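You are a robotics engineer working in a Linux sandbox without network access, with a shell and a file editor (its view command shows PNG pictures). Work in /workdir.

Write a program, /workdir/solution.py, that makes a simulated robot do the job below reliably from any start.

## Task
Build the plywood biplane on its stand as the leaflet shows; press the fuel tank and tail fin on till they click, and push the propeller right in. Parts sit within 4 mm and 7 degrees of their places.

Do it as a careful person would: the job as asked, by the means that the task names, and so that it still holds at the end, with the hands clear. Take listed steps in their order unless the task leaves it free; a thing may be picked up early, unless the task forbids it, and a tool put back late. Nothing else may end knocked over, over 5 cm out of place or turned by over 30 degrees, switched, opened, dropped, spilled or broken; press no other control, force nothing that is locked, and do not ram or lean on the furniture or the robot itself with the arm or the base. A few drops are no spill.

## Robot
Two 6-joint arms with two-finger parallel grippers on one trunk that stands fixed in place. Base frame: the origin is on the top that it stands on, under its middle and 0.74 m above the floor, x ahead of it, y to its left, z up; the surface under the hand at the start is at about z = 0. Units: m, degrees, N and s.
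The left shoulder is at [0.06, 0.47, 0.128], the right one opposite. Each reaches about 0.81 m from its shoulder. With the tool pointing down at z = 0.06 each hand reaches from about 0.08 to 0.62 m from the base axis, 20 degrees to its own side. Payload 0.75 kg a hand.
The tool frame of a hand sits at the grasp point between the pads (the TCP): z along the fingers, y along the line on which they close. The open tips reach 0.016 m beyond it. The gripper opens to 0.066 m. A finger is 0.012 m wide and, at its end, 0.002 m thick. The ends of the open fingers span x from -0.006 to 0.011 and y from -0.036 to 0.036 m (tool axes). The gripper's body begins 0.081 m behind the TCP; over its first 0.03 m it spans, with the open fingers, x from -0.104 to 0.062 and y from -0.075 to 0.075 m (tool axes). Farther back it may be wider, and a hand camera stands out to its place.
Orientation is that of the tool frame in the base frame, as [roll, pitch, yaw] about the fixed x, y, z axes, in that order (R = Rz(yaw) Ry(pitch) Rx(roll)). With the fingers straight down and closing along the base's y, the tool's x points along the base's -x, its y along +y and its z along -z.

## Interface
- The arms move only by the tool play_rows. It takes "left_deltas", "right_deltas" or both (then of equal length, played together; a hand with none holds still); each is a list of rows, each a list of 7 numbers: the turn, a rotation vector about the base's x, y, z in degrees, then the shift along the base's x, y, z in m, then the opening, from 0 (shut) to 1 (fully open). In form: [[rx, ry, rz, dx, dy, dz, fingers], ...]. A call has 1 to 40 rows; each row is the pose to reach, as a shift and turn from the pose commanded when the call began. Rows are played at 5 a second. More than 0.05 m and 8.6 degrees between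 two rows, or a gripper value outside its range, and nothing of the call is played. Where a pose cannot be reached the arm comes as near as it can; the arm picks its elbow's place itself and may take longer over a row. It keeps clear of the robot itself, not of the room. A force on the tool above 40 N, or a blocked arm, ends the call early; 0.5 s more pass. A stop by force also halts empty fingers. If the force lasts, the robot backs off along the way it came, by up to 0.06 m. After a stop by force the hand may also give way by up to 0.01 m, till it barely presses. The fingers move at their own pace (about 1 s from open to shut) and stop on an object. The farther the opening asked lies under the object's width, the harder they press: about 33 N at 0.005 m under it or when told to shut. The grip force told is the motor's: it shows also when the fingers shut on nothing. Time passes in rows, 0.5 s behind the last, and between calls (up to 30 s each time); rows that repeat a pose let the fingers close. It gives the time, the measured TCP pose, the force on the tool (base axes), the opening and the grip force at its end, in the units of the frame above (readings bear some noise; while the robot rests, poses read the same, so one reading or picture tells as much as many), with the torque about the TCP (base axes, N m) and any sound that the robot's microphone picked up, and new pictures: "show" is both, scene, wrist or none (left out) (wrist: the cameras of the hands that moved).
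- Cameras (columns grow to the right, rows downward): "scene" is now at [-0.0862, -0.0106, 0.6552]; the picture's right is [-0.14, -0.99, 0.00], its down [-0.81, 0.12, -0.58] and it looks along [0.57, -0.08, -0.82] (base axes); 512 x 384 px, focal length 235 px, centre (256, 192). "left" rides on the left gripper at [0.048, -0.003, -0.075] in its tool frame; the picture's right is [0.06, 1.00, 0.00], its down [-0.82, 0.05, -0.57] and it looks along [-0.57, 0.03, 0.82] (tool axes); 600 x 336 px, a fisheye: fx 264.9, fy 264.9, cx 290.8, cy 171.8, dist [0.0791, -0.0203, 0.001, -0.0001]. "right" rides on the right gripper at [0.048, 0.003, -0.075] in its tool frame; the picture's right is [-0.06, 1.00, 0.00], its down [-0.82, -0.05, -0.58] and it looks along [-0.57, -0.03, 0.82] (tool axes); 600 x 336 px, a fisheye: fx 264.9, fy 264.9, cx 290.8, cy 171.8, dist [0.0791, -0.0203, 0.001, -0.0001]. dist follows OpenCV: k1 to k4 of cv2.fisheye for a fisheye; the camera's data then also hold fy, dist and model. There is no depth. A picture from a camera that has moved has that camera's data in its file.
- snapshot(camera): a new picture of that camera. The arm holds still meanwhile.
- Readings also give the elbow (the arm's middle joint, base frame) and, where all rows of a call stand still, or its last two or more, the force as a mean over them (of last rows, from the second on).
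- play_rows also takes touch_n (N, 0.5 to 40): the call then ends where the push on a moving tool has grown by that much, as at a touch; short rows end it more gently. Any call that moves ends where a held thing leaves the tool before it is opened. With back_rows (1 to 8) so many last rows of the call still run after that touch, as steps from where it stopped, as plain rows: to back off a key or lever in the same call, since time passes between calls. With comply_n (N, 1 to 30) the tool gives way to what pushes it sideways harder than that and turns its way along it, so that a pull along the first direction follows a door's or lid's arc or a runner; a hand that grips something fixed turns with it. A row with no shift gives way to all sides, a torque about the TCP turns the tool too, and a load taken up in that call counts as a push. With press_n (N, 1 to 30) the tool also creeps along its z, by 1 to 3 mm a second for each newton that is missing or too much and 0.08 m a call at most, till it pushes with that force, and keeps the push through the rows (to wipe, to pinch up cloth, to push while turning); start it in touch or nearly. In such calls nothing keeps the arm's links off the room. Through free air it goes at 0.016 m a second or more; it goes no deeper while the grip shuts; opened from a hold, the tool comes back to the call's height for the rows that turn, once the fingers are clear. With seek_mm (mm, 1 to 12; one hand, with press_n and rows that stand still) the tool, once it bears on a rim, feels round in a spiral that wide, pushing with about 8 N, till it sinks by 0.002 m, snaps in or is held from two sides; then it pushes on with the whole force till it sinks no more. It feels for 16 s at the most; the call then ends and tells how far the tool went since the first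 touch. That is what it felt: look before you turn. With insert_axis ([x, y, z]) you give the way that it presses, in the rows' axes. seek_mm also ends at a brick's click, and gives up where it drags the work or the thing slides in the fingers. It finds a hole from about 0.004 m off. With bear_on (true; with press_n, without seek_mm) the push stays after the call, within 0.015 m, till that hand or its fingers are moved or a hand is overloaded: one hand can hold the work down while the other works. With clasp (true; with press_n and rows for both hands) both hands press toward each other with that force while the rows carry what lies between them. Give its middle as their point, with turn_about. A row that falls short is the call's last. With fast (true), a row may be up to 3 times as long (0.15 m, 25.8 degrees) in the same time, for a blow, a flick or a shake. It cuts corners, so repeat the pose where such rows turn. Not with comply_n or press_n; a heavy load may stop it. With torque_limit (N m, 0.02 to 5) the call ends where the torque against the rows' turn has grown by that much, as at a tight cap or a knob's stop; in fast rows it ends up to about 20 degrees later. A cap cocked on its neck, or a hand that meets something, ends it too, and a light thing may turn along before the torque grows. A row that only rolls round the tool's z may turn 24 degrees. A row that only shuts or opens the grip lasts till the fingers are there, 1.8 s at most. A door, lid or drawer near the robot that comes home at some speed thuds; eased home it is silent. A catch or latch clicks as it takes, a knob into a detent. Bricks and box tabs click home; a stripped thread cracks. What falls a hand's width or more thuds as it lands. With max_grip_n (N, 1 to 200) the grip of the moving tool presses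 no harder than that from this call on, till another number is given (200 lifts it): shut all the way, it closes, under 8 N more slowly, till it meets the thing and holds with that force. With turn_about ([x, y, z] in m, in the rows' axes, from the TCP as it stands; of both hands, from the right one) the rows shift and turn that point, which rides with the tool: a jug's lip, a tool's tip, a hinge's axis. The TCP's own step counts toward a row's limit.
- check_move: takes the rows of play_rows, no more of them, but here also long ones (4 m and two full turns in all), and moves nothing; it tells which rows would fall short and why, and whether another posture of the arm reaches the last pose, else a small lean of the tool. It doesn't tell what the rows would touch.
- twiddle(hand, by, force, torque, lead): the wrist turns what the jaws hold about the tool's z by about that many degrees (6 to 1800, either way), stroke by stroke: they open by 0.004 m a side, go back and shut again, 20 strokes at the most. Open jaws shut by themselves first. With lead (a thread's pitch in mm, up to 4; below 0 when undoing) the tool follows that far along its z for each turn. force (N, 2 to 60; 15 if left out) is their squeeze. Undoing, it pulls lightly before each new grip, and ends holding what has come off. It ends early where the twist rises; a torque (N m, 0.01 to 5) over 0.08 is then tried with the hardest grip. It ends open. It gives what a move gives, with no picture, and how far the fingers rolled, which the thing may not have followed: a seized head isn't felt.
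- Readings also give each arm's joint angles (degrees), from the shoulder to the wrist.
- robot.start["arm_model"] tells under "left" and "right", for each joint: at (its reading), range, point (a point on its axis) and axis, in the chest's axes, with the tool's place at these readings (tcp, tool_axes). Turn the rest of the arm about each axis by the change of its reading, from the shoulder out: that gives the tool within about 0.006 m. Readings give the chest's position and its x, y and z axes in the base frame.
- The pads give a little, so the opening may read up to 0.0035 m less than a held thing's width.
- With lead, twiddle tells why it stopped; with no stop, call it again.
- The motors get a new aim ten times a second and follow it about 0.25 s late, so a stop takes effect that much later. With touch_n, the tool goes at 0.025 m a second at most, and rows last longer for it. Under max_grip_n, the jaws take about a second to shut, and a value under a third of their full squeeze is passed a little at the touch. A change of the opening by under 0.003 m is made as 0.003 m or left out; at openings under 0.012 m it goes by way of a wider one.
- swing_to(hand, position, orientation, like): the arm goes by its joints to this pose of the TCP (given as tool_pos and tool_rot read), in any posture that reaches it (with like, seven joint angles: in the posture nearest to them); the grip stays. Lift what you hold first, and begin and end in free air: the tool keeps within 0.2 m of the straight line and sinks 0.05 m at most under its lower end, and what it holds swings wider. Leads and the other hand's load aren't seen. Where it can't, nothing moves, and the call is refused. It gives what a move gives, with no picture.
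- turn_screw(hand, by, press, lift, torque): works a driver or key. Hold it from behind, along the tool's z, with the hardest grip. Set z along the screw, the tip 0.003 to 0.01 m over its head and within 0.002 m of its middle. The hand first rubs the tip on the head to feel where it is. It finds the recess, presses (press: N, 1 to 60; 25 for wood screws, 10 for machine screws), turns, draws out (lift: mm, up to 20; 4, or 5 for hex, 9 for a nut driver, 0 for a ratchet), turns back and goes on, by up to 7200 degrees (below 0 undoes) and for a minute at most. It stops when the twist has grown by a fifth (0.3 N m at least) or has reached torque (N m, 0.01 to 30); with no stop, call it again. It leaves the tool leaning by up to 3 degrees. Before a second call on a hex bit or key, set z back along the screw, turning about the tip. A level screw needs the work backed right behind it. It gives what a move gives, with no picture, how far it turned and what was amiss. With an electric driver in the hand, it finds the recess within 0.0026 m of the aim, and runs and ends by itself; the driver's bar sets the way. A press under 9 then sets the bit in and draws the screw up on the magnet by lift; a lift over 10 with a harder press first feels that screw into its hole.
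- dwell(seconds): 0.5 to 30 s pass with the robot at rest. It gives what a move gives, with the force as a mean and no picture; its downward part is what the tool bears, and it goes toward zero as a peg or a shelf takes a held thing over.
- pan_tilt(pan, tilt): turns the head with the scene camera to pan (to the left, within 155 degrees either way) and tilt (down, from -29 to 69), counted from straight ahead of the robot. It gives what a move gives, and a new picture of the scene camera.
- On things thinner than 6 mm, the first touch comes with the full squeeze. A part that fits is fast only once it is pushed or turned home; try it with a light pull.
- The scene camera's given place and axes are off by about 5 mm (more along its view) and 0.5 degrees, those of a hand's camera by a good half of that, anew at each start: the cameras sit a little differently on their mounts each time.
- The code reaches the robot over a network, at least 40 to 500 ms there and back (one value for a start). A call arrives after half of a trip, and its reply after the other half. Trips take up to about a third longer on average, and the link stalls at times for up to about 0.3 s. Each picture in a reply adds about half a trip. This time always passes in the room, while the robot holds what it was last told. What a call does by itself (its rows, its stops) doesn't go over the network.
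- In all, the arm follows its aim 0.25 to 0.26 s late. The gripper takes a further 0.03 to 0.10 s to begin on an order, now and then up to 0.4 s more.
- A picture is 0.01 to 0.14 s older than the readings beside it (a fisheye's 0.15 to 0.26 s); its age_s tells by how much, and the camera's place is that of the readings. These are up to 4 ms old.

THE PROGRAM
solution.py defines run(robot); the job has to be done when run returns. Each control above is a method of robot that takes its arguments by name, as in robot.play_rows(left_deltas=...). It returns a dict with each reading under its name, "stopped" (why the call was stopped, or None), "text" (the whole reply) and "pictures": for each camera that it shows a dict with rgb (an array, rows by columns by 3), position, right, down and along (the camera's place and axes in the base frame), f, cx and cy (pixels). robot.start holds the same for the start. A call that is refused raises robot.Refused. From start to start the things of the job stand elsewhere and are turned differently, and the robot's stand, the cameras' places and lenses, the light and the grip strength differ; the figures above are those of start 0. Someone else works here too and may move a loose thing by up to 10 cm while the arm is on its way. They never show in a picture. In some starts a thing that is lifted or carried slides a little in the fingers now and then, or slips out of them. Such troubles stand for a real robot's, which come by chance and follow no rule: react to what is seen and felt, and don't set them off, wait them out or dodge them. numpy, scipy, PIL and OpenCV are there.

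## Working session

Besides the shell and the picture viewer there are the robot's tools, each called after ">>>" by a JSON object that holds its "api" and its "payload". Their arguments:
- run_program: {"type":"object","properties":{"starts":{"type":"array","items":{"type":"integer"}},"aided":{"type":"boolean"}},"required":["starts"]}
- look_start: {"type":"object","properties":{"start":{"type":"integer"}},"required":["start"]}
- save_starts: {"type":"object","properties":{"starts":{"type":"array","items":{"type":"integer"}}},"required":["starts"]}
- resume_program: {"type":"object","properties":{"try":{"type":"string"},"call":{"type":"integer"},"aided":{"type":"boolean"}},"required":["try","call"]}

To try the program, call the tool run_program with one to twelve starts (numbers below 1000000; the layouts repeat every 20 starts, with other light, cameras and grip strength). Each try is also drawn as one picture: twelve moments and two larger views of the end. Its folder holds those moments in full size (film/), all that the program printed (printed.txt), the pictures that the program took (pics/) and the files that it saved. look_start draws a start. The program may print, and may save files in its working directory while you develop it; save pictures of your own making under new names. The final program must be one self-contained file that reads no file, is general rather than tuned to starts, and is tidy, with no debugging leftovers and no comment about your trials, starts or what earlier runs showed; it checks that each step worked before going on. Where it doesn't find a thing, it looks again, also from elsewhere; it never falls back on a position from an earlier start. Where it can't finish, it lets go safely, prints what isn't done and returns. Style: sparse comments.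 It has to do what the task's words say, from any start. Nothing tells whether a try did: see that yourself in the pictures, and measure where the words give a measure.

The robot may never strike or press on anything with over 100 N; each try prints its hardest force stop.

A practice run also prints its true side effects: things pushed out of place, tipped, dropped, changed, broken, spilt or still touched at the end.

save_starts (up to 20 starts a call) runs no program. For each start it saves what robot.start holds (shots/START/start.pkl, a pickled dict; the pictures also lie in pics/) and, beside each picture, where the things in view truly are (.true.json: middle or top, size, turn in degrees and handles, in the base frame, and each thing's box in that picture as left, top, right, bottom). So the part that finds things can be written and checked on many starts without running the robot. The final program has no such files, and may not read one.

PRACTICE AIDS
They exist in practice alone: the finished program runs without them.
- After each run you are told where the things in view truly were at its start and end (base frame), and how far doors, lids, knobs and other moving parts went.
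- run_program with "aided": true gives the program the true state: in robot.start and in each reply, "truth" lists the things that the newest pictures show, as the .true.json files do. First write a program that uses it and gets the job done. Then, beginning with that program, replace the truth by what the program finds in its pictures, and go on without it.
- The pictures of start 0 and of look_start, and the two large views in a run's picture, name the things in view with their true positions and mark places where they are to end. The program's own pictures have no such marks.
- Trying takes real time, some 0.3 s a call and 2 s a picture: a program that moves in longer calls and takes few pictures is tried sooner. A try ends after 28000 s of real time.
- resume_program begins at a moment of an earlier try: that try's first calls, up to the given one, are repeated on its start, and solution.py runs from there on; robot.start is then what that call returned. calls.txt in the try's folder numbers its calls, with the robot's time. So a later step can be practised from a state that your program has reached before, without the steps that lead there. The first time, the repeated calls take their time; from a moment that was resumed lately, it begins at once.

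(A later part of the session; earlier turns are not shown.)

>>> {"api": "run_program", "payload": {"starts": [488,489,490,491,492,493,494,495,496,497,501,502], "aided": false}}

```text
start 488: the program ran to its end; ended at 1125 s after 492 calls; force stops 0; side effects: none; picture: runs/072_start488/film.png
truly, at the start (base frame, m): biplane stand middle [0.333, -0.012, 0.041], turned -83.0 degrees; undercarriage middle [0.125, -0.224, 0.036], turned -71.0 degrees; lower wing middle [0.318, 0.303, 0.028], turned -94.0 degrees; fuselage middle [0.16, -0.117, 0.035], turned 93.0 degrees; wing strut middle [0.279, -0.296, 0.036], turned -87.0 degrees; wing strut middle [0.281, -0.334, 0.036], turned -87.0 degrees; upper wing middle [0.391, 0.297, 0.028], turned -94.0 degrees; tailplane middle [0.253, 0.38, 0.028], turned -94.0 degrees; propeller middle [0.3, -0.37, 0.043], turned 3.0 degrees; fuel tank middle [0.277, 0.158, 0.01], turned 87.0 degrees; tail fin middle [0.158, 0.111, 0.006], turned 142.0 degrees; wing parts board middle [0.323, 0.302, 0.013], turned -94.0 degrees; fuselage parts board middle [0.324, -0.278, 0.025], turned -87.0 degrees; biplane leaflet middle [0.584, -0.013, 0.133], turned -80.0 degrees
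truly, at the end (base frame, m): biplane stand middle [0.332, -0.015, 0.041], turned -82.0 degrees; undercarriage middle [0.307, -0.019, 0.043], turned -82.0 degrees; lower wing middle [0.306, -0.019, 0.063], turned -82.0 degrees; fuselage middle [0.335, -0.015, 0.101], turned -81.0 degrees; wing strut middle [0.317, -0.096, 0.092], turned -82.0 degrees; wing strut middle [0.296, 0.059, 0.092], turned -82.0 degrees; upper wing middle [0.307, -0.019, 0.121], turned -82.0 degrees; tailplane middle [0.402, -0.005, 0.095], turned -82.0 degrees; propeller middle [0.258, -0.026, 0.086], turned -82.0 degrees; fuel tank middle [0.307, -0.019, 0.131], turned 99.0 degrees; tail fin middle [0.404, -0.004, 0.12], turned -81.0 degrees; wing parts board middle [0.323, 0.302, 0.013], turned -94.0 degrees; fuselage parts board middle [0.324, -0.278, 0.025], turned -87.0 degrees; biplane leaflet middle [0.584, -0.013, 0.133], turned -80.0 degrees
The biplane is built.

start 489: the program ran to its end; ended at 1225 s after 507 calls; force stops 0; side effects: none; picture: runs/072_start489/film.png
truly, at the start (base frame, m): biplane stand middle [0.295, -0.093, 0.041], turned -166.0 degrees; undercarriage middle [0.28, -0.281, 0.04], turned -93.0 degrees; lower wing middle [0.274, 0.274, 0.028], turned -66.0 degrees; fuselage middle [0.377, -0.336, 0.051], turned 177.0 degrees; wing strut middle [0.278, -0.363, 0.036], turned -93.0 degrees; wing strut middle [0.276, -0.401, 0.036], turned -93.0 degrees; upper wing middle [0.34, 0.304, 0.028], turned -66.0 degrees; tailplane middle [0.179, 0.311, 0.028], turned -66.0 degrees; propeller middle [0.291, -0.438, 0.043], turned -3.0 degrees; fuel tank middle [0.359, 0.067, 0.007], turned 67.0 degrees; tail fin middle [0.242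, 0.053, 0.006], turned 68.0 degrees; fuselage parts board middle [0.325, -0.349, 0.025], turned -93.0 degrees; biplane leaflet middle [0.59, -0.08, 0.133], turned -86.0 degrees; wing parts board middle [0.278, 0.276, 0.013], turned -66.0 degrees
truly, at the end (base frame, m): biplane stand middle [0.294, -0.095, 0.041], turned -166.0 degrees; undercarriage middle [0.288, -0.069, 0.043], turned 14.0 degrees; lower wing middle [0.288, -0.069, 0.063], turned -166.0 degrees; fuselage middle [0.295, -0.097, 0.101], turned -166.0 degrees; wing strut middle [0.212, -0.088, 0.092], turned 14.0 degrees; wing strut middle [0.364, -0.05, 0.092], turned -166.0 degrees; upper wing middle [0.288, -0.07, 0.121], turned -166.0 degrees; tailplane middle [0.311, -0.163, 0.095], turned -167.0 degrees; propeller middle [0.276, -0.021, 0.086], turned -166.0 degrees; fuel tank middle [0.288, -0.069, 0.131], turned 14.0 degrees; tail fin middle [0.312, -0.165, 0.12], turned -166.0 degrees; fuselage parts board middle [0.325, -0.351, 0.025], turned -93.0 degrees; wing parts board middle [0.278, 0.276, 0.013], turned -66.0 degrees; biplane leaflet middle [0.59, -0.08, 0.133], turned -86.0 degrees
The biplane is built.

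start 490: the program ran to its end; ended at 1244 s after 483 calls; force stops 0; side effects: none; picture: runs/072_start490/film.png
truly, at the start (base frame, m): biplane stand middle [0.301, -0.08, 0.041], turned -122.0 degrees; undercarriage middle [0.302, -0.284, 0.04], turned -91.0 degrees; lower wing middle [0.327, 0.207, 0.028], turned -95.0 degrees; fuselage middle [0.358, -0.539, 0.035], turned -101.0 degrees; wing strut middle [0.302, -0.366, 0.036], turned -91.0 degrees; wing strut middle [0.301, -0.404, 0.036], turned -91.0 degrees; upper wing middle [0.4, 0.201, 0.028], turned -95.0 degrees; tailplane middle [0.262, 0.284, 0.028], turned -95.0 degrees; propeller middle [0.316, -0.441, 0.043], turned -1.0 degrees; fuel tank middle [0.161, 0.301, 0.007], turned 143.0 degrees; tail fin middle [0.177, 0.168, 0.006], turned 131.0 degrees; fuselage parts board middle [0.348, -0.351, 0.025], turned -91.0 degrees; wing parts board middle [0.332, 0.207, 0.013], turned -95.0 degrees; biplane leaflet middle [0.576, -0.014, 0.133], turned -89.0 degrees
truly, at the end (base frame, m): biplane stand middle [0.301, -0.08, 0.041], turned -122.0 degrees; undercarriage middle [0.279, -0.067, 0.043], turned 58.0 degrees; lower wing middle [0.279, -0.067, 0.063], turned -122.0 degrees; fuselage middle [0.303, -0.082, 0.101], turned -122.0 degrees; wing strut middle [0.238, -0.133, 0.092], turned 58.0 degrees; wing strut middle [0.32, 0.0, 0.092], turned -122.0 degrees; upper wing middle [0.279, -0.067, 0.121], turned -121.0 degrees; tailplane middle [0.361, -0.118, 0.095], turned -121.0 degrees; propeller middle [0.237, -0.04, 0.086], turned -122.0 degrees; fuel tank middle [0.279, -0.066, 0.131], turned -122.0 degrees; tail fin middle [0.363, -0.118, 0.12],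 turned -122.0 degrees; fuselage parts board middle [0.348, -0.352, 0.025], turned -91.0 degrees; wing parts board middle [0.332, 0.207, 0.013], turned -95.0 degrees; biplane leaflet middle [0.576, -0.014, 0.133], turned -89.0 degrees
The biplane is built.

start 491: the program ran to its end; ended at 1023 s after 438 calls; force stops 0; side effects: none; picture: runs/072_start491/film.png
truly, at the start (base frame, m): biplane stand middle [0.25, -0.059, 0.041], turned 41.0 degrees; undercarriage middle [0.237, -0.274, 0.04], turned -89.0 degrees; lower wing middle [0.278, 0.279, 0.028], turned -89.0 degrees; fuselage middle [0.122, -0.28, 0.035], turned -22.0 degrees; wing strut middle [0.241, -0.356, 0.036], turned -89.0 degrees; wing strut middle [0.241, -0.394, 0.036], turned -89.0 degrees; upper wing middle [0.351, 0.28, 0.028], turned -89.0 degrees; tailplane middle [0.206, 0.35, 0.028], turned -89.0 degrees; propeller middle [0.258, -0.43, 0.043], turned 1.0 degrees; fuel tank middle [0.11, 0.3, 0.007], turned -13.0 degrees; tail fin middle [0.133, 0.154, 0.006], turned -50.0 degrees; biplane leaflet middle [0.52, -0.042, 0.133], turned -86.0 degrees; fuselage parts board middle [0.286, -0.339, 0.025], turned -89.0 degrees; wing parts board middle [0.283, 0.279, 0.013], turned -89.0 degrees
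truly, at the end (base frame, m): biplane stand middle [0.248, -0.059, 0.041], turned 40.0 degrees; undercarriage middle [0.265, -0.079, 0.043], turned 40.0 degrees; lower wing middle [0.265, -0.079, 0.063], turned 41.0 degrees; fuselage middle [0.247, -0.057, 0.101], turned 40.0 degrees; wing strut middle [0.324, -0.027, 0.092], turned 41.0 degrees; wing strut middle [0.207, -0.131, 0.092], turned -139.0 degrees; upper wing middle [0.265, -0.079, 0.121], turned 42.0 degrees; tailplane middle [0.202, -0.005, 0.095], turned 40.0 degrees; propeller middle [0.297, -0.117, 0.086], turned 41.0 degrees; fuel tank middle [0.265, -0.079, 0.131], turned -139.0 degrees; tail fin middle [0.201, -0.004, 0.12], turned 40.0 degrees; fuselage parts board middle [0.285, -0.34, 0.025], turned -89.0 degrees; wing parts board middle [0.283, 0.279, 0.013], turned -89.0 degrees; biplane leaflet middle [0.52, -0.042, 0.133], turned -86.0 degrees
The biplane is built.

start 492: the program ran to its end; ended at 952 s after 438 calls; force stops 0; side effects: none; picture: runs/072_start492/film.png
truly, at the start (base frame, m): biplane stand middle [0.292, 0.022, 0.041], turned 15.0 degrees; undercarriage middle [0.288, -0.181, 0.04], turned -87.0 degrees; lower wing middle [0.336, 0.332, 0.028], turned -92.0 degrees; fuselage middle [0.391, -0.225, 0.051], turned -177.0 degrees; wing strut middle [0.295, -0.262, 0.036], turned -87.0 degrees; wing strut middle [0.297, -0.3, 0.036], turned -87.0 degrees; upper wing middle [0.409, 0.33, 0.028], turned -92.0 degrees; tailplane middle [0.267, 0.406, 0.028], turned -92.0 degrees; propeller middle [0.315, -0.336, 0.043], turned 3.0 degrees; fuel tank middle [0.197, 0.368, 0.007], turned -17.0 degrees; tail fin middle [0.231, 0.185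, 0.006], turned 16.0 degrees; wing parts board middle [0.341, 0.332, 0.013], turned -92.0 degrees; fuselage parts board middle [0.34, -0.244, 0.025], turned -87.0 degrees; biplane leaflet middle [0.591, 0.094, 0.133], turned -96.0 degrees
truly, at the end (base frame, m): biplane stand middle [0.291, 0.02, 0.041], turned 14.0 degrees; undercarriage middle [0.297, -0.005, 0.043], turned 14.0 degrees; lower wing middle [0.297, -0.005, 0.063], turned 14.0 degrees; fuselage middle [0.291, 0.023, 0.101], turned 13.0 degrees; wing strut middle [0.373, 0.013, 0.092], turned 14.0 degrees; wing strut middle [0.221, -0.024, 0.092], turned -166.0 degrees; upper wing middle [0.297, -0.005, 0.121], turned -166.0 degrees; tailplane middle [0.275, 0.09, 0.095], turned 13.0 degrees; propeller middle [0.308, -0.053, 0.086], turned 13.0 degrees; fuel tank middle [0.297, -0.005, 0.131], turned -167.0 degrees; tail fin middle [0.275, 0.091, 0.12], turned 13.0 degrees; wing parts board middle [0.341, 0.332, 0.013], turned -92.0 degrees; fuselage parts board middle [0.337, -0.245, 0.025], turned -87.0 degrees; biplane leaflet middle [0.591, 0.094, 0.133], turned -96.0 degrees
The biplane is built.

start 493: the program ran to its end; ended at 992 s after 438 calls; force stops 0; side effects: none; picture: runs/072_start493/film.png
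truly, at the start (base frame, m): biplane stand middle [0.297, -0.028, 0.041], turned 56.0 degrees; undercarriage middle [0.091, -0.233, 0.036], turned -2.0 degrees; lower wing middle [0.275, 0.259, 0.028], turned -84.0 degrees; fuselage middle [0.295, -0.169, 0.035], turned 88.0 degrees; wing strut middle [0.258, -0.365, 0.036], turned -85.0 degrees; wing strut middle [0.262, -0.403, 0.036], turned -85.0 degrees; upper wing middle [0.347, 0.266, 0.028], turned -84.0 degrees; tailplane middle [0.197, 0.323, 0.028], turned -84.0 degrees; propeller middle [0.281, -0.438, 0.043], turned 5.0 degrees; fuel tank middle [0.131, 0.131, 0.007], turned -84.0 degrees; tail fin middle [0.276, 0.114, 0.006], turned 35.0 degrees; wing parts board middle [0.28, 0.259, 0.013], turned -84.0 degrees; biplane leaflet middle [0.562, -0.054, 0.133], turned -92.0 degrees; fuselage parts board middle [0.303, -0.345, 0.025], turned -85.0 degrees
truly, at the end (base frame, m): biplane stand middle [0.223, -0.026, 0.041], turned 54.0 degrees; undercarriage middle [0.244, -0.041, 0.043], turned 54.0 degrees; lower wing middle [0.244, -0.041, 0.063], turned -126.0 degrees; fuselage middle [0.221, -0.025, 0.101], turned 54.0 degrees; wing strut middle [0.29, 0.022, 0.092], turned 54.0 degrees; wing strut middle [0.198, -0.104, 0.092], turned -126.0 degrees; upper wing middle [0.244, -0.042, 0.121], turned -126.0 degrees; tailplane middle [0.165, 0.015, 0.095], turned 54.0 degrees; propeller middle [0.284, -0.07, 0.086], turned 55.0 degrees; fuel tank middle [0.244, -0.042, 0.131], turned -126.0 degrees; tail fin middle [0.164, 0.016, 0.12], turned 55.0 degrees; fuselage parts board middle [0.303, -0.345, 0.025], turned -85.0 degrees; wing parts board middle [0.28, 0.259, 0.013], turned -84.0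 degrees; biplane leaflet middle [0.562, -0.054, 0.133], turned -92.0 degrees
The biplane is built.

start 494: the program ran to its end; ended at 1078 s after 482 calls; force stops 0; side effects: none; picture: runs/072_start494/film.png
truly, at the start (base frame, m): biplane stand middle [0.344, 0.059, 0.041], turned 41.0 degrees; undercarriage middle [0.303, -0.155, 0.04], turned -91.0 degrees; lower wing middle [0.339, 0.333, 0.028], turned -82.0 degrees; fuselage middle [0.402, -0.206, 0.051], turned 179.0 degrees; wing strut middle [0.304, -0.237, 0.036], turned -91.0 degrees; wing strut middle [0.303, -0.275, 0.036], turned -91.0 degrees; upper wing middle [0.411, 0.343, 0.028], turned -82.0 degrees; tailplane middle [0.258, 0.394, 0.028], turned -82.0 degrees; propeller middle [0.319, -0.311, 0.043], turned -1.0 degrees; fuel tank middle [0.178, 0.278, 0.007], turned 63.0 degrees; tail fin middle [0.175, 0.191, 0.006], turned 135.0 degrees; wing parts board middle [0.344, 0.333, 0.013], turned -82.0 degrees; fuselage parts board middle [0.35, -0.221, 0.025], turned -91.0 degrees; biplane leaflet middle [0.596, 0.09, 0.133], turned -83.0 degrees
truly, at the end (base frame, m): biplane stand middle [0.338, 0.058, 0.041], turned 38.0 degrees; undercarriage middle [0.354, 0.037, 0.043], turned -141.0 degrees; lower wing middle [0.354, 0.037, 0.063], turned -143.0 degrees; fuselage middle [0.336, 0.059, 0.101], turned 38.0 degrees; wing strut middle [0.416, 0.084, 0.092], turned 37.0 degrees; wing strut middle [0.292, -0.01, 0.092], turned -143.0 degrees; upper wing middle [0.354, 0.037, 0.121], turned -142.0 degrees; tailplane middle [0.294, 0.113, 0.095], turned 38.0 degrees; propeller middle [0.385, -0.002, 0.086], turned 37.0 degrees; fuel tank middle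 [0.354, 0.037, 0.131], turned -141.0 degrees; tail fin middle [0.293, 0.114, 0.12], turned 38.0 degrees; wing parts board middle [0.344, 0.333, 0.013], turned -82.0 degrees; fuselage parts board middle [0.348, -0.223, 0.025], turned -91.0 degrees; biplane leaflet middle [0.596, 0.09, 0.133], turned -83.0 degrees
The biplane is built.

start 495: the program ran to its end; ended at 1056 s after 484 calls; force stops 0; side effects: none; picture: runs/072_start495/film.png
truly, at the start (base frame, m): biplane stand middle [0.286, -0.029, 0.041], turned -94.0 degrees; undercarriage middle [0.249, -0.239, 0.04], turned -98.0 degrees; lower wing middle [0.264, 0.243, 0.028], turned -84.0 degrees; fuselage middle [0.34, -0.303, 0.051], turned 172.0 degrees; wing strut middle [0.239, -0.321, 0.036], turned -98.0 degrees; wing strut middle [0.233, -0.358, 0.036], turned -98.0 degrees; upper wing middle [0.336, 0.25, 0.028], turned -84.0 degrees; tailplane middle [0.186, 0.307, 0.028], turned -84.0 degrees; propeller middle [0.244, -0.397, 0.043], turned -8.0 degrees; fuel tank middle [0.159, 0.171, 0.018], turned 98.0 degrees; tail fin middle [0.261, 0.086, 0.006], turned -31.0 degrees; fuselage parts board middle [0.287, -0.311, 0.025], turned -98.0 degrees; biplane leaflet middle [0.539, 0.001, 0.133], turned -96.0 degrees; wing parts board middle [0.268, 0.243, 0.013], turned -84.0 degrees
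truly, at the end (base frame, m): biplane stand middle [0.286, -0.032, 0.041], turned -93.0 degrees; undercarriage middle [0.26, -0.031, 0.043], turned -93.0 degrees; lower wing middle [0.259, -0.031, 0.063], turned -92.0 degrees; fuselage middle [0.288, -0.032, 0.101], turned -92.0 degrees; wing strut middle [0.256, -0.109, 0.092], turned -92.0 degrees; wing strut middle [0.262, 0.047, 0.092], turned -92.0 degrees; upper wing middle [0.26, -0.031, 0.121], turned -92.0 degrees; tailplane middle [0.356, -0.034, 0.095], turned -92.0 degrees; propeller middle [0.21, -0.029, 0.086], turned -92.0 degrees; fuel tank middle [0.259, -0.031, 0.131], turned -92.0 degrees; tail fin middle [0.358, -0.034, 0.12], turned -92.0 degrees; fuselage parts board middle [0.286, -0.312, 0.025], turned -98.0 degrees; wing parts board middle [0.268, 0.243, 0.013], turned -84.0 degrees; biplane leaflet middle [0.539, 0.001, 0.133], turned -96.0 degrees
The biplane is built.

start 496: the program ran to its end; ended at 1081 s after 496 calls; force stops 0; side effects: none; picture: runs/072_start496/film.png
truly, at the start (base frame, m): biplane stand middle [0.324, 0.061, 0.041], turned -117.0 degrees; undercarriage middle [0.277, -0.122, 0.04], turned -94.0 degrees; lower wing middle [0.297, 0.391, 0.028], turned -79.0 degrees; fuselage middle [0.373, -0.179, 0.051], turned 176.0 degrees; wing strut middle [0.273, -0.204, 0.036], turned -94.0 degrees; wing strut middle [0.271, -0.242, 0.036], turned -94.0 degrees; upper wing middle [0.369, 0.405, 0.028], turned -79.0 degrees; tailplane middle [0.214, 0.448, 0.028], turned -79.0 degrees; propeller middle [0.284, -0.279, 0.043], turned -4.0 degrees; fuel tank middle [0.232, 0.356, 0.023], turned 11.0 degrees; tail fin middle [0.283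, 0.232, 0.006], turned -81.0 degrees; fuselage parts board middle [0.32, -0.191, 0.025], turned -94.0 degrees; wing parts board middle [0.302, 0.392, 0.013], turned -79.0 degrees; biplane leaflet middle [0.602, 0.09, 0.133], turned -88.0 degrees
truly, at the end (base frame, m): biplane stand middle [0.321, 0.059, 0.041], turned -116.0 degrees; undercarriage middle [0.298, 0.07, 0.043], turned -116.0 degrees; lower wing middle [0.298, 0.07, 0.063], turned -116.0 degrees; fuselage middle [0.323, 0.057, 0.101], turned -117.0 degrees; wing strut middle [0.264, 0.0, 0.092], turned 64.0 degrees; wing strut middle [0.332, 0.14, 0.092], turned -116.0 degrees; upper wing middle [0.298, 0.07, 0.121], turned -116.0 degrees; tailplane middle [0.384, 0.027, 0.095], turned -117.0 degrees; propeller middle [0.253, 0.093, 0.086], turned -116.0 degrees; fuel tank middle [0.298, 0.07, 0.131], turned 63.0 degrees; tail fin middle [0.386, 0.026, 0.12], turned -117.0 degrees; wing parts board middle [0.302, 0.392, 0.013], turned -79.0 degrees; fuselage parts board middle [0.32, -0.19, 0.025], turned -93.0 degrees; biplane leaflet middle [0.602, 0.09, 0.133], turned -88.0 degrees
The biplane is built.

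start 497: the program ran to its end; ended at 1122 s after 449 calls; force stops 0; side effects: none; picture: runs/072_start497/film.png
truly, at the start (base frame, m): biplane stand middle [0.285, 0.077, 0.041], turned 89.0 degrees; undercarriage middle [0.311, -0.128, 0.04], turned -88.0 degrees; lower wing middle [0.328, 0.439, 0.028], turned -90.0 degrees; fuselage middle [0.413, -0.175, 0.051], turned -178.0 degrees; wing strut middle [0.316, -0.21, 0.036], turned -88.0 degrees; wing strut middle [0.317, -0.248, 0.036], turned -88.0 degrees; upper wing middle [0.401, 0.438, 0.028], turned -90.0 degrees; tailplane middle [0.258, 0.512, 0.028], turned -90.0 degrees; propeller middle [0.335, -0.284, 0.043], turned 2.0 degrees; fuel tank middle [0.192, 0.434, 0.007], turned -108.0 degrees; tail fin middle [0.153, 0.268, 0.006], turned -55.0 degrees; wing parts board middle [0.333, 0.439, 0.013], turned -90.0 degrees; fuselage parts board middle [0.361, -0.192, 0.025], turned -88.0 degrees; biplane leaflet middle [0.606, 0.045, 0.133], turned -89.0 degrees
truly, at the end (base frame, m): biplane stand middle [0.283, 0.073, 0.041], turned 87.0 degrees; undercarriage middle [0.309, 0.072, 0.043], turned -92.0 degrees; lower wing middle [0.309, 0.072, 0.063], turned -93.0 degrees; fuselage middle [0.28, 0.073, 0.101], turned 88.0 degrees; wing strut middle [0.313, 0.15, 0.092], turned 87.0 degrees; wing strut middle [0.304, -0.006, 0.092], turned -93.0 degrees; upper wing middle [0.309, 0.072, 0.121], turned -93.0 degrees; tailplane middle [0.212, 0.075, 0.095], turned 88.0 degrees; propeller middle [0.359, 0.07, 0.086], turned 88.0 degrees; fuel tank middle [0.309, 0.072, 0.131], turned -92.0 degrees; tail fin middle [0.21, 0.075, 0.12], turned 87.0 degrees;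 wing parts board middle [0.333, 0.439, 0.013], turned -90.0 degrees; fuselage parts board middle [0.359, -0.194, 0.025], turned -88.0 degrees; biplane leaflet middle [0.606, 0.045, 0.133], turned -89.0 degrees
The biplane is built.

start 501: the program ran to its end; ended at 1094 s after 477 calls; force stops 0; side effects: none; picture: runs/072_start501/film.png
truly, at the start (base frame, m): biplane stand middle [0.328, 0.07, 0.041], turned -101.0 degrees; undercarriage middle [0.294, -0.165, 0.04], turned -83.0 degrees; lower wing middle [0.33, 0.356, 0.028], turned -94.0 degrees; fuselage middle [0.167, -0.164, 0.035], turned -166.0 degrees; wing strut middle [0.307, -0.246, 0.036], turned -83.0 degrees; wing strut middle [0.312, -0.284, 0.036], turned -83.0 degrees; upper wing middle [0.403, 0.35, 0.028], turned -94.0 degrees; tailplane middle [0.265, 0.433, 0.028], turned -94.0 degrees; propeller middle [0.332, -0.318, 0.043], turned 7.0 degrees; fuel tank middle [0.194, 0.308, 0.007], turned 14.0 degrees; tail fin middle [0.17, 0.223, 0.006], turned -116.0 degrees; wing parts board middle [0.335, 0.355, 0.013], turned -94.0 degrees; fuselage parts board middle [0.35, -0.224, 0.025], turned -83.0 degrees; biplane leaflet middle [0.602, 0.047, 0.133], turned -93.0 degrees
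truly, at the end (base frame, m): biplane stand middle [0.325, 0.068, 0.041], turned -100.0 degrees; undercarriage middle [0.3, 0.073, 0.043], turned -100.0 degrees; lower wing middle [0.3, 0.073, 0.063], turned -99.0 degrees; fuselage middle [0.328, 0.068, 0.101], turned -99.0 degrees; wing strut middle [0.288, -0.005, 0.092], turned -98.0 degrees; wing strut middle [0.311, 0.15, 0.092], turned -99.0 degrees; upper wing middle [0.3, 0.073, 0.121], turned -99.0 degrees; tailplane middle [0.396, 0.058, 0.095], turned -98.0 degrees; propeller middle [0.25, 0.08, 0.086], turned -100.0 degrees; fuel tank middle [0.3, 0.073, 0.131], turned 82.0 degrees; tail fin middle [0.397, 0.058, 0.12], turned -100.0 degrees; wing parts board middle [0.335, 0.355, 0.013], turned -94.0 degrees; fuselage parts board middle [0.349, -0.225, 0.025], turned -83.0 degrees; biplane leaflet middle [0.602, 0.047, 0.133], turned -93.0 degrees
the lower wing is not where it should be
The biplane is built.

start 502: the program ran to its end; ended at 1245 s after 494 calls; force stops 0; side effects: none; picture: runs/072_start502/film.png
truly, at the start (base frame, m): biplane stand middle [0.299, 0.051, 0.041], turned 159.0 degrees; undercarriage middle [0.118, -0.034, 0.036], turned -122.0 degrees; lower wing middle [0.281, 0.391, 0.028], turned -93.0 degrees; fuselage middle [0.322, -0.239, 0.051], turned -178.0 degrees; wing strut middle [0.225, -0.273, 0.036], turned -88.0 degrees; wing strut middle [0.226, -0.311, 0.036], turned -88.0 degrees; upper wing middle [0.354, 0.388, 0.028], turned -93.0 degrees; tailplane middle [0.213, 0.467, 0.028], turned -93.0 degrees; propeller middle [0.243, -0.347, 0.043], turned 2.0 degrees; fuel tank middle [0.168, 0.298, 0.015], turned -94.0 degrees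; tail fin middle [0.166, 0.157, 0.006], turned 32.0 degrees; fuselage parts board middle [0.27, -0.255, 0.025], turned -88.0 degrees; wing parts board middle [0.286, 0.391, 0.013], turned -93.0 degrees; biplane leaflet middle [0.524, 0.098, 0.133], turned -93.0 degrees
truly, at the end (base frame, m): biplane stand middle [0.226, -0.014, 0.041], turned 161.0 degrees; undercarriage middle [0.234, 0.011, 0.043], turned 161.0 degrees; lower wing middle [0.234, 0.011, 0.063], turned -19.0 degrees; fuselage middle [0.225, -0.016, 0.101], turned 160.0 degrees; wing strut middle [0.161, 0.037, 0.092], turned -19.0 degrees; wing strut middle [0.308, -0.015, 0.092], turned 161.0 degrees; upper wing middle [0.115, 0.217, 0.12], turned 89.0 degrees; tailplane middle [0.213, 0.466, 0.028], turned -93.0 degrees; propeller middle [0.243, -0.347, 0.043], turned 2.0 degrees; fuel tank middle [0.149, 0.33, 0.007], turned -31.0 degrees; tail fin middle [0.086, 0.223, 0.006], turned -55.0 degrees; wing parts board middle [0.286, 0.391, 0.013], turned -93.0 degrees; fuselage parts board middle [0.27, -0.255, 0.025], turned -88.0 degrees; biplane leaflet middle [0.527, 0.097, 0.133], turned -94.0 degrees
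the stand is not where it should be
the upper wing is not where it should be
the upper wing is not where it should be
the upper wing is not where it should be
the upper wing is not where it should be
the upper wing is not where it should be
a move ended early: stopped in row 6 (left hand): the held thing left the tool; the commanded pose is now the measured one
a move ended early: stopped in row 28 (left hand): the held thing left the tool; the commanded pose is now the measured one
a move ended early: stopped in row 6 (left hand): the held thing left the tool; the commanded pose is now the measured one
the upper wing is not where it should be
the upper wing is not where it should be
giving up on the upper wing
Not done: undercarriage, upper wing, tank, tailplane, fin, propeller, a click
```

View /workdir/runs/072_start502/film.png

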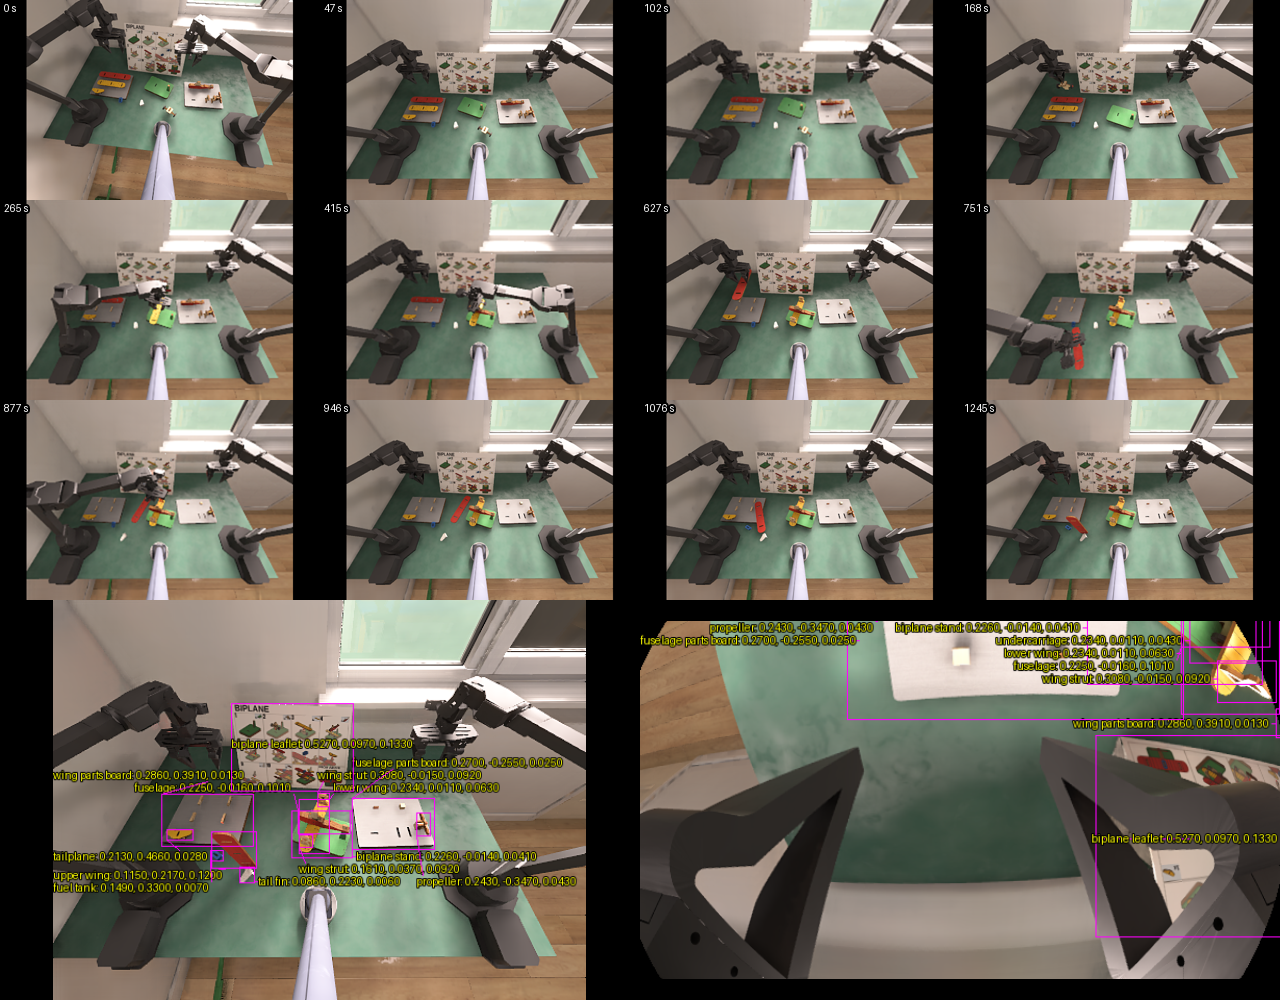

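```bash
cd /workdir; awk '$4=="dwell"||$4=="pan_tilt"{printf "%s %s %s; ",$1,$2,$4}' runs/072_start502/calls.txt; echo; ls runs/072_start502/pics/*.png | sed 's/.*\///;s/.png//' | tr '\n' ' '; sed -n 80,140p tmp/devjob.py
```

```text
15 21.6 pan_tilt; 25 46.9 pan_tilt; 35 85.9 pan_tilt; 41 103.2 pan_tilt; 63 161.2 dwell; 65 168.1 pan_tilt; 273 600.5 dwell; 276 608.5 pan_tilt; 282 618.8 dwell; 285 626.8 pan_tilt; 291 637.0 dwell; 294 644.9 pan_tilt; 305 710.8 pan_tilt; 328 776.9 dwell; 331 784.9 pan_tilt; 346 812.3 dwell; 349 820.2 pan_tilt; 352 825.3 dwell; 355 829.9 pan_tilt; 373 878.5 dwell; 376 884.5 pan_tilt; 381 895.8 pan_tilt; 398 940.5 dwell; 401 946.3 pan_tilt; 426 1005.5 dwell; 429 1013.2 pan_tilt; 440 1076.4 pan_tilt; 470 1144.8 dwell; 473 1152.8 pan_tilt; 
000_left 000_right 000_scene 002_left 005_left 007_left 009_right 012_right 014_right 018_scene 020_right 024_left 028_right 031_scene 033_left 038_right 043_left 046_scene 048_left 051_left 054_scene 056_left 060_right 063_right 068_left 071_left 078_left 081_left 084_scene 085_left 087_left 090_left 092_left 096_left 098_left 100_left 105_left 109_left 112_left 115_left 122_left 124_left 126_left 129_left 132_left 134_left 137_left 139_left 141_left 145_left 147_left 149_left 151_left 153_left 156_left 159_left 161_left 163_left 166_left 168_left 170_left 173_left 176_left 178_left 180_left 182_left 187_left 190_right 193_right 195_right 201_right 203_right 205_right 207_right 209_right 213_right 215_right 217_right 219_right 224_right 227_right 230_right 232_right 239_right 241_right 243_right 245_right 249_right 251_right 255_right 258_right 262_right 264_right 270_right 273_right 275_right 277_right 280_right 282_right 286_right 291_left 293_left 296_left 298_left 305_left 307_left 309_left 311_left 313_left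 318_scene 319_left 321_left 323_left 327_scene 328_left 330_left 332_left 336_scene 337_left 346_left 348_scene 350_left 354_right 358_left 361_left 366_left 369_left 371_left 375_scene 376_left 378_left 380_left 382_left 385_left 387_left 389_left 393_scene 394_left 399_scene 402_left 404_left 407_left 409_left 415_left 421_scene 424_left 426_scene 428_left 431_right 435_left 437_left 447_scene 450_left 453_right 457_left 459_left 465_left 468_left 470_left 472_left 476_scene 477_left 486_left 488_scene 490_left 493_right 497_left 499_left 504_left 506_left 508_left 510_left 514_left 516_left 518_left 522_scene 531_right 535_left 537_left 539_left 541_left 543_left def errs(job,P): return ' '.join('%s%s'%(p.name[:2],err(job,p)[[0,2,4,5]]) for p in P)
def named(cls,name):
    wrap(cls,name,before=lambda s,*a,**k:say(' >',name,*[getattr(x,'name',x) for x in a]))
for n in('recover','put_down','press','search','look_over','move_aside','drag','reseat'): named(Job,n)
wrap(Job,'centre',before=lambda s,t,a:say(' > centre',t.name,len(a)))
wrap(Fitting,'withdraw',lambda r,s:say(' > withdraw',s.thing.name,'' if r else 'STUCK'))
wrap(Job,'audit',lambda r,s,t:say(' audit' if t in s.done else ' > AUDIT FAILED',t.name,err(s,t)))
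wrap(Finder,'inspect',lambda r,s,t,*a,**k:t is s.stand and len(s.done)==10 and say('  offsets',' '.join('%s%s'%(p.name[:2],(s.offset(p)*1e3).round(1)) for p in s.done[4:])))
wrap(Job,'misfit',lambda r,s,t:ST.update(mis=r))
wrap(Finder,'inspect',lambda r,s,t,*a,**k:t.name in PARTS and t.parent is s.bearer(t) and say('   misfit',t.name,(np.array(s.misfit(t))*[1e3,1e3,57,57]).round(1)))
_T=Trouble.__init__
def _ti(s,*a): Exception.__init__(s,*a); ST['rec'] and say(' TROUBLE',*a)
Trouble.__init__=_ti
wrap(Job,'fit',lambda r,s,t:(say('DONE',t.name,err(s,t),'clicks',s.rig.clicks),save(s,len(s.done))))
def stop(r,s,t):
    if ST['last']<10 and len(s.done)>=ST['last']: raise End
wrap(Job,'fit',stop); ST['last']=10
def main(job,first=0,last=10):
    i_job.print=lambda *a:isinstance(a[0],Trouble) or say(' TROUBLE other',traceback.format_exc()[-700:])
    try:
        if not job.done and not ST['n0']: job.persist(lambda _:job.survey(),job.parts[0],3); ST['S0']=job.stand.pose(); save(job,0)
        ST["last"]=last; job.build()
    except End: pass
    except Exception: say(traceback.format_exc()); print(traceback.format_exc()[-200:])
    job.wind_up()
    say('END',len(job.done),' '.join('%s%s'%(p.name[:2],err(job,p)[:3]) for p in job.done))
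    say('cpu',time.process_time(),ST['cpu']); print('done',len(job.done))
def _sw(s):
    t,j=s.offset(s.fuselage,np.array([(0,68,20),(0,-29,0)])*MM); return 'tail %.1f lift %.1f'%(t[0]*1e3,j[2]*1e3)
wrap(Job,'askew',lambda r,s:r and say(' > askew',_sw(s)))
wrap(Job,'true_up',before=lambda s,t:len(s.done)<10 and say(' > true_up',len(s.done)))
wrap(Fitting,'look',lambda r,s,*a,**k:len(s.job.done)>6 and say('      sway',_sw(s.job)))
wrap(Job,'rake',lambda r,s,t,a,w:r and say(' > raked',(w*1e3).round()))
wrap(Job,'tow',lambda r,s,t,a,w:r and say(' > towed',(w*1e3).round()))
```

```bash
cd /workdir; ls runs | tail -15; cat runs/072_start502/printed.txt; df -h . | tail -1; wc -l src/*.py
```

```text
071_start485
071_start486
071_start487
072_start488
072_start489
072_start490
072_start491
072_start492
072_start493
072_start494
072_start495
072_start496
072_start497
072_start501
072_start502
the stand is not where it should be
the upper wing is not where it should be
the upper wing is not where it should be
the upper wing is not where it should be
the upper wing is not where it should be
the upper wing is not where it should be
a move ended early: stopped in row 6 (left hand): the held thing left the tool; the commanded pose is now the measured one
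a move ended early: stopped in row 28 (left hand): the held thing left the tool; the commanded pose is now the measured one
a move ended early: stopped in row 6 (left hand): the held thing left the tool; the commanded pose is now the measured one
the upper wing is not where it should be
the upper wing is not where it should be
giving up on the upper wing
Not done: undercarriage, upper wing, tank, tailplane, fin, propeller, a click
/dev/vda        252G   49G   33G  60% /
   136 src/a_kin.py
   160 src/b_geo.py
    85 src/c_parts.py
   384 src/d_world.py
    52 src/e_arm.py
   255 src/f_rig.py
   269 src/g_plan.py
   394 src/h_find.py
   778 src/i_job.py
  2513 total
```

```bash
cd /workdir; sed -n 255,360p runs/072_start502/calls.txt | cut -c1-170
```

```text
255 565.5 s play_rows
256 565.7 s snapshot
257 568.8 s play_rows
258 569.0 s snapshot
259 573.2 s play_rows
260 576.1 s play_rows
261 577.8 s play_rows
262 579.1 s play_rows
263 582.1 s play_rows
264 582.3 s snapshot
265 587.9 s play_rows
266 588.1 s snapshot
267 591.1 s play_rows
268 591.3 s snapshot
269 594.9 s play_rows
270 595.1 s snapshot
271 598.3 s play_rows
272 598.5 s snapshot
273 600.5 s dwell
274 603.4 s play_rows
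275 607.3 s play_rows
276 608.5 s pan_tilt
277 609.2 s snapshot
278 613.4 s play_rows
279 613.6 s snapshot
280 616.5 s play_rows
281 616.8 s snapshot
282 618.8 s dwell
283 621.7 s play_rows
284 625.6 s play_rows
285 626.8 s pan_tilt
286 627.4 s snapshot
287 631.6 s play_rows
288 631.8 s snapshot
289 634.8 s play_rows
290 635.0 s snapshot
291 637.0 s dwell
292 639.9 s play_rows
293 643.8 s play_rows
294 644.9 s pan_tilt
295 645.7 s snapshot
296 682.1 s play_rows
297 685.4 s play_rows
298 686.9 s play_rows
299 689.6 s play_rows
300 699.6 s play_rows
301 703.6 s play_rows
302 704.9 s play_rows
303 705.1 s snapshot
304 709.5 s play_rows
305 710.8 s pan_tilt
306 715.9 s play_rows
307 716.1 s snapshot
308 721.6 s play_rows
309 729.1 s play_rows
310 730.5 s play_rows
311 730.8 s snapshot
312 740.0 s play_rows
313 741.3 s play_rows
314 747.7 s play_rows
315 747.9 s snapshot
316 750.7 s play_rows
317 750.9 s snapshot
318 754.7 s play_rows
319 756.4 s play_rows
320 757.7 s play_rows
321 760.4 s play_rows
322 760.6 s snapshot
323 770.5 s play_rows
324 771.6 s play_rows
325 771.8 s snapshot
326 774.7 s play_rows
327 774.9 s snapshot
328 776.9 s dwell
329 779.9 s play_rows
330 783.7 s play_rows
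331 784.9 s pan_tilt
332 785.6 s snapshot
333 789.7 s play_rows
334 789.9 s snapshot
335 792.8 s play_rows
336 793.0 s snapshot
337 796.4 s play_rows
338 796.6 s snapshot
339 799.9 s play_rows
340 803.8 s play_rows
341 804.0 s snapshot
342 807.0 s play_rows
343 807.2 s snapshot
344 810.2 s play_rows
345 810.4 s snapshot
346 812.3 s dwell
347 815.2 s play_rows
348 819.0 s play_rows
349 820.2 s pan_tilt
350 820.8 s snapshot
351 823.6 s play_rows
352 825.3 s dwell
353 826.2 s swing_to
354 828.7 s play_rows
355 829.9 s pan_tilt
356 833.5 s play_rows
357 836.4 s play_rows
358 836.6 s snapshot
359 845.8 s play_rows
360 846.0 s snapshot
```

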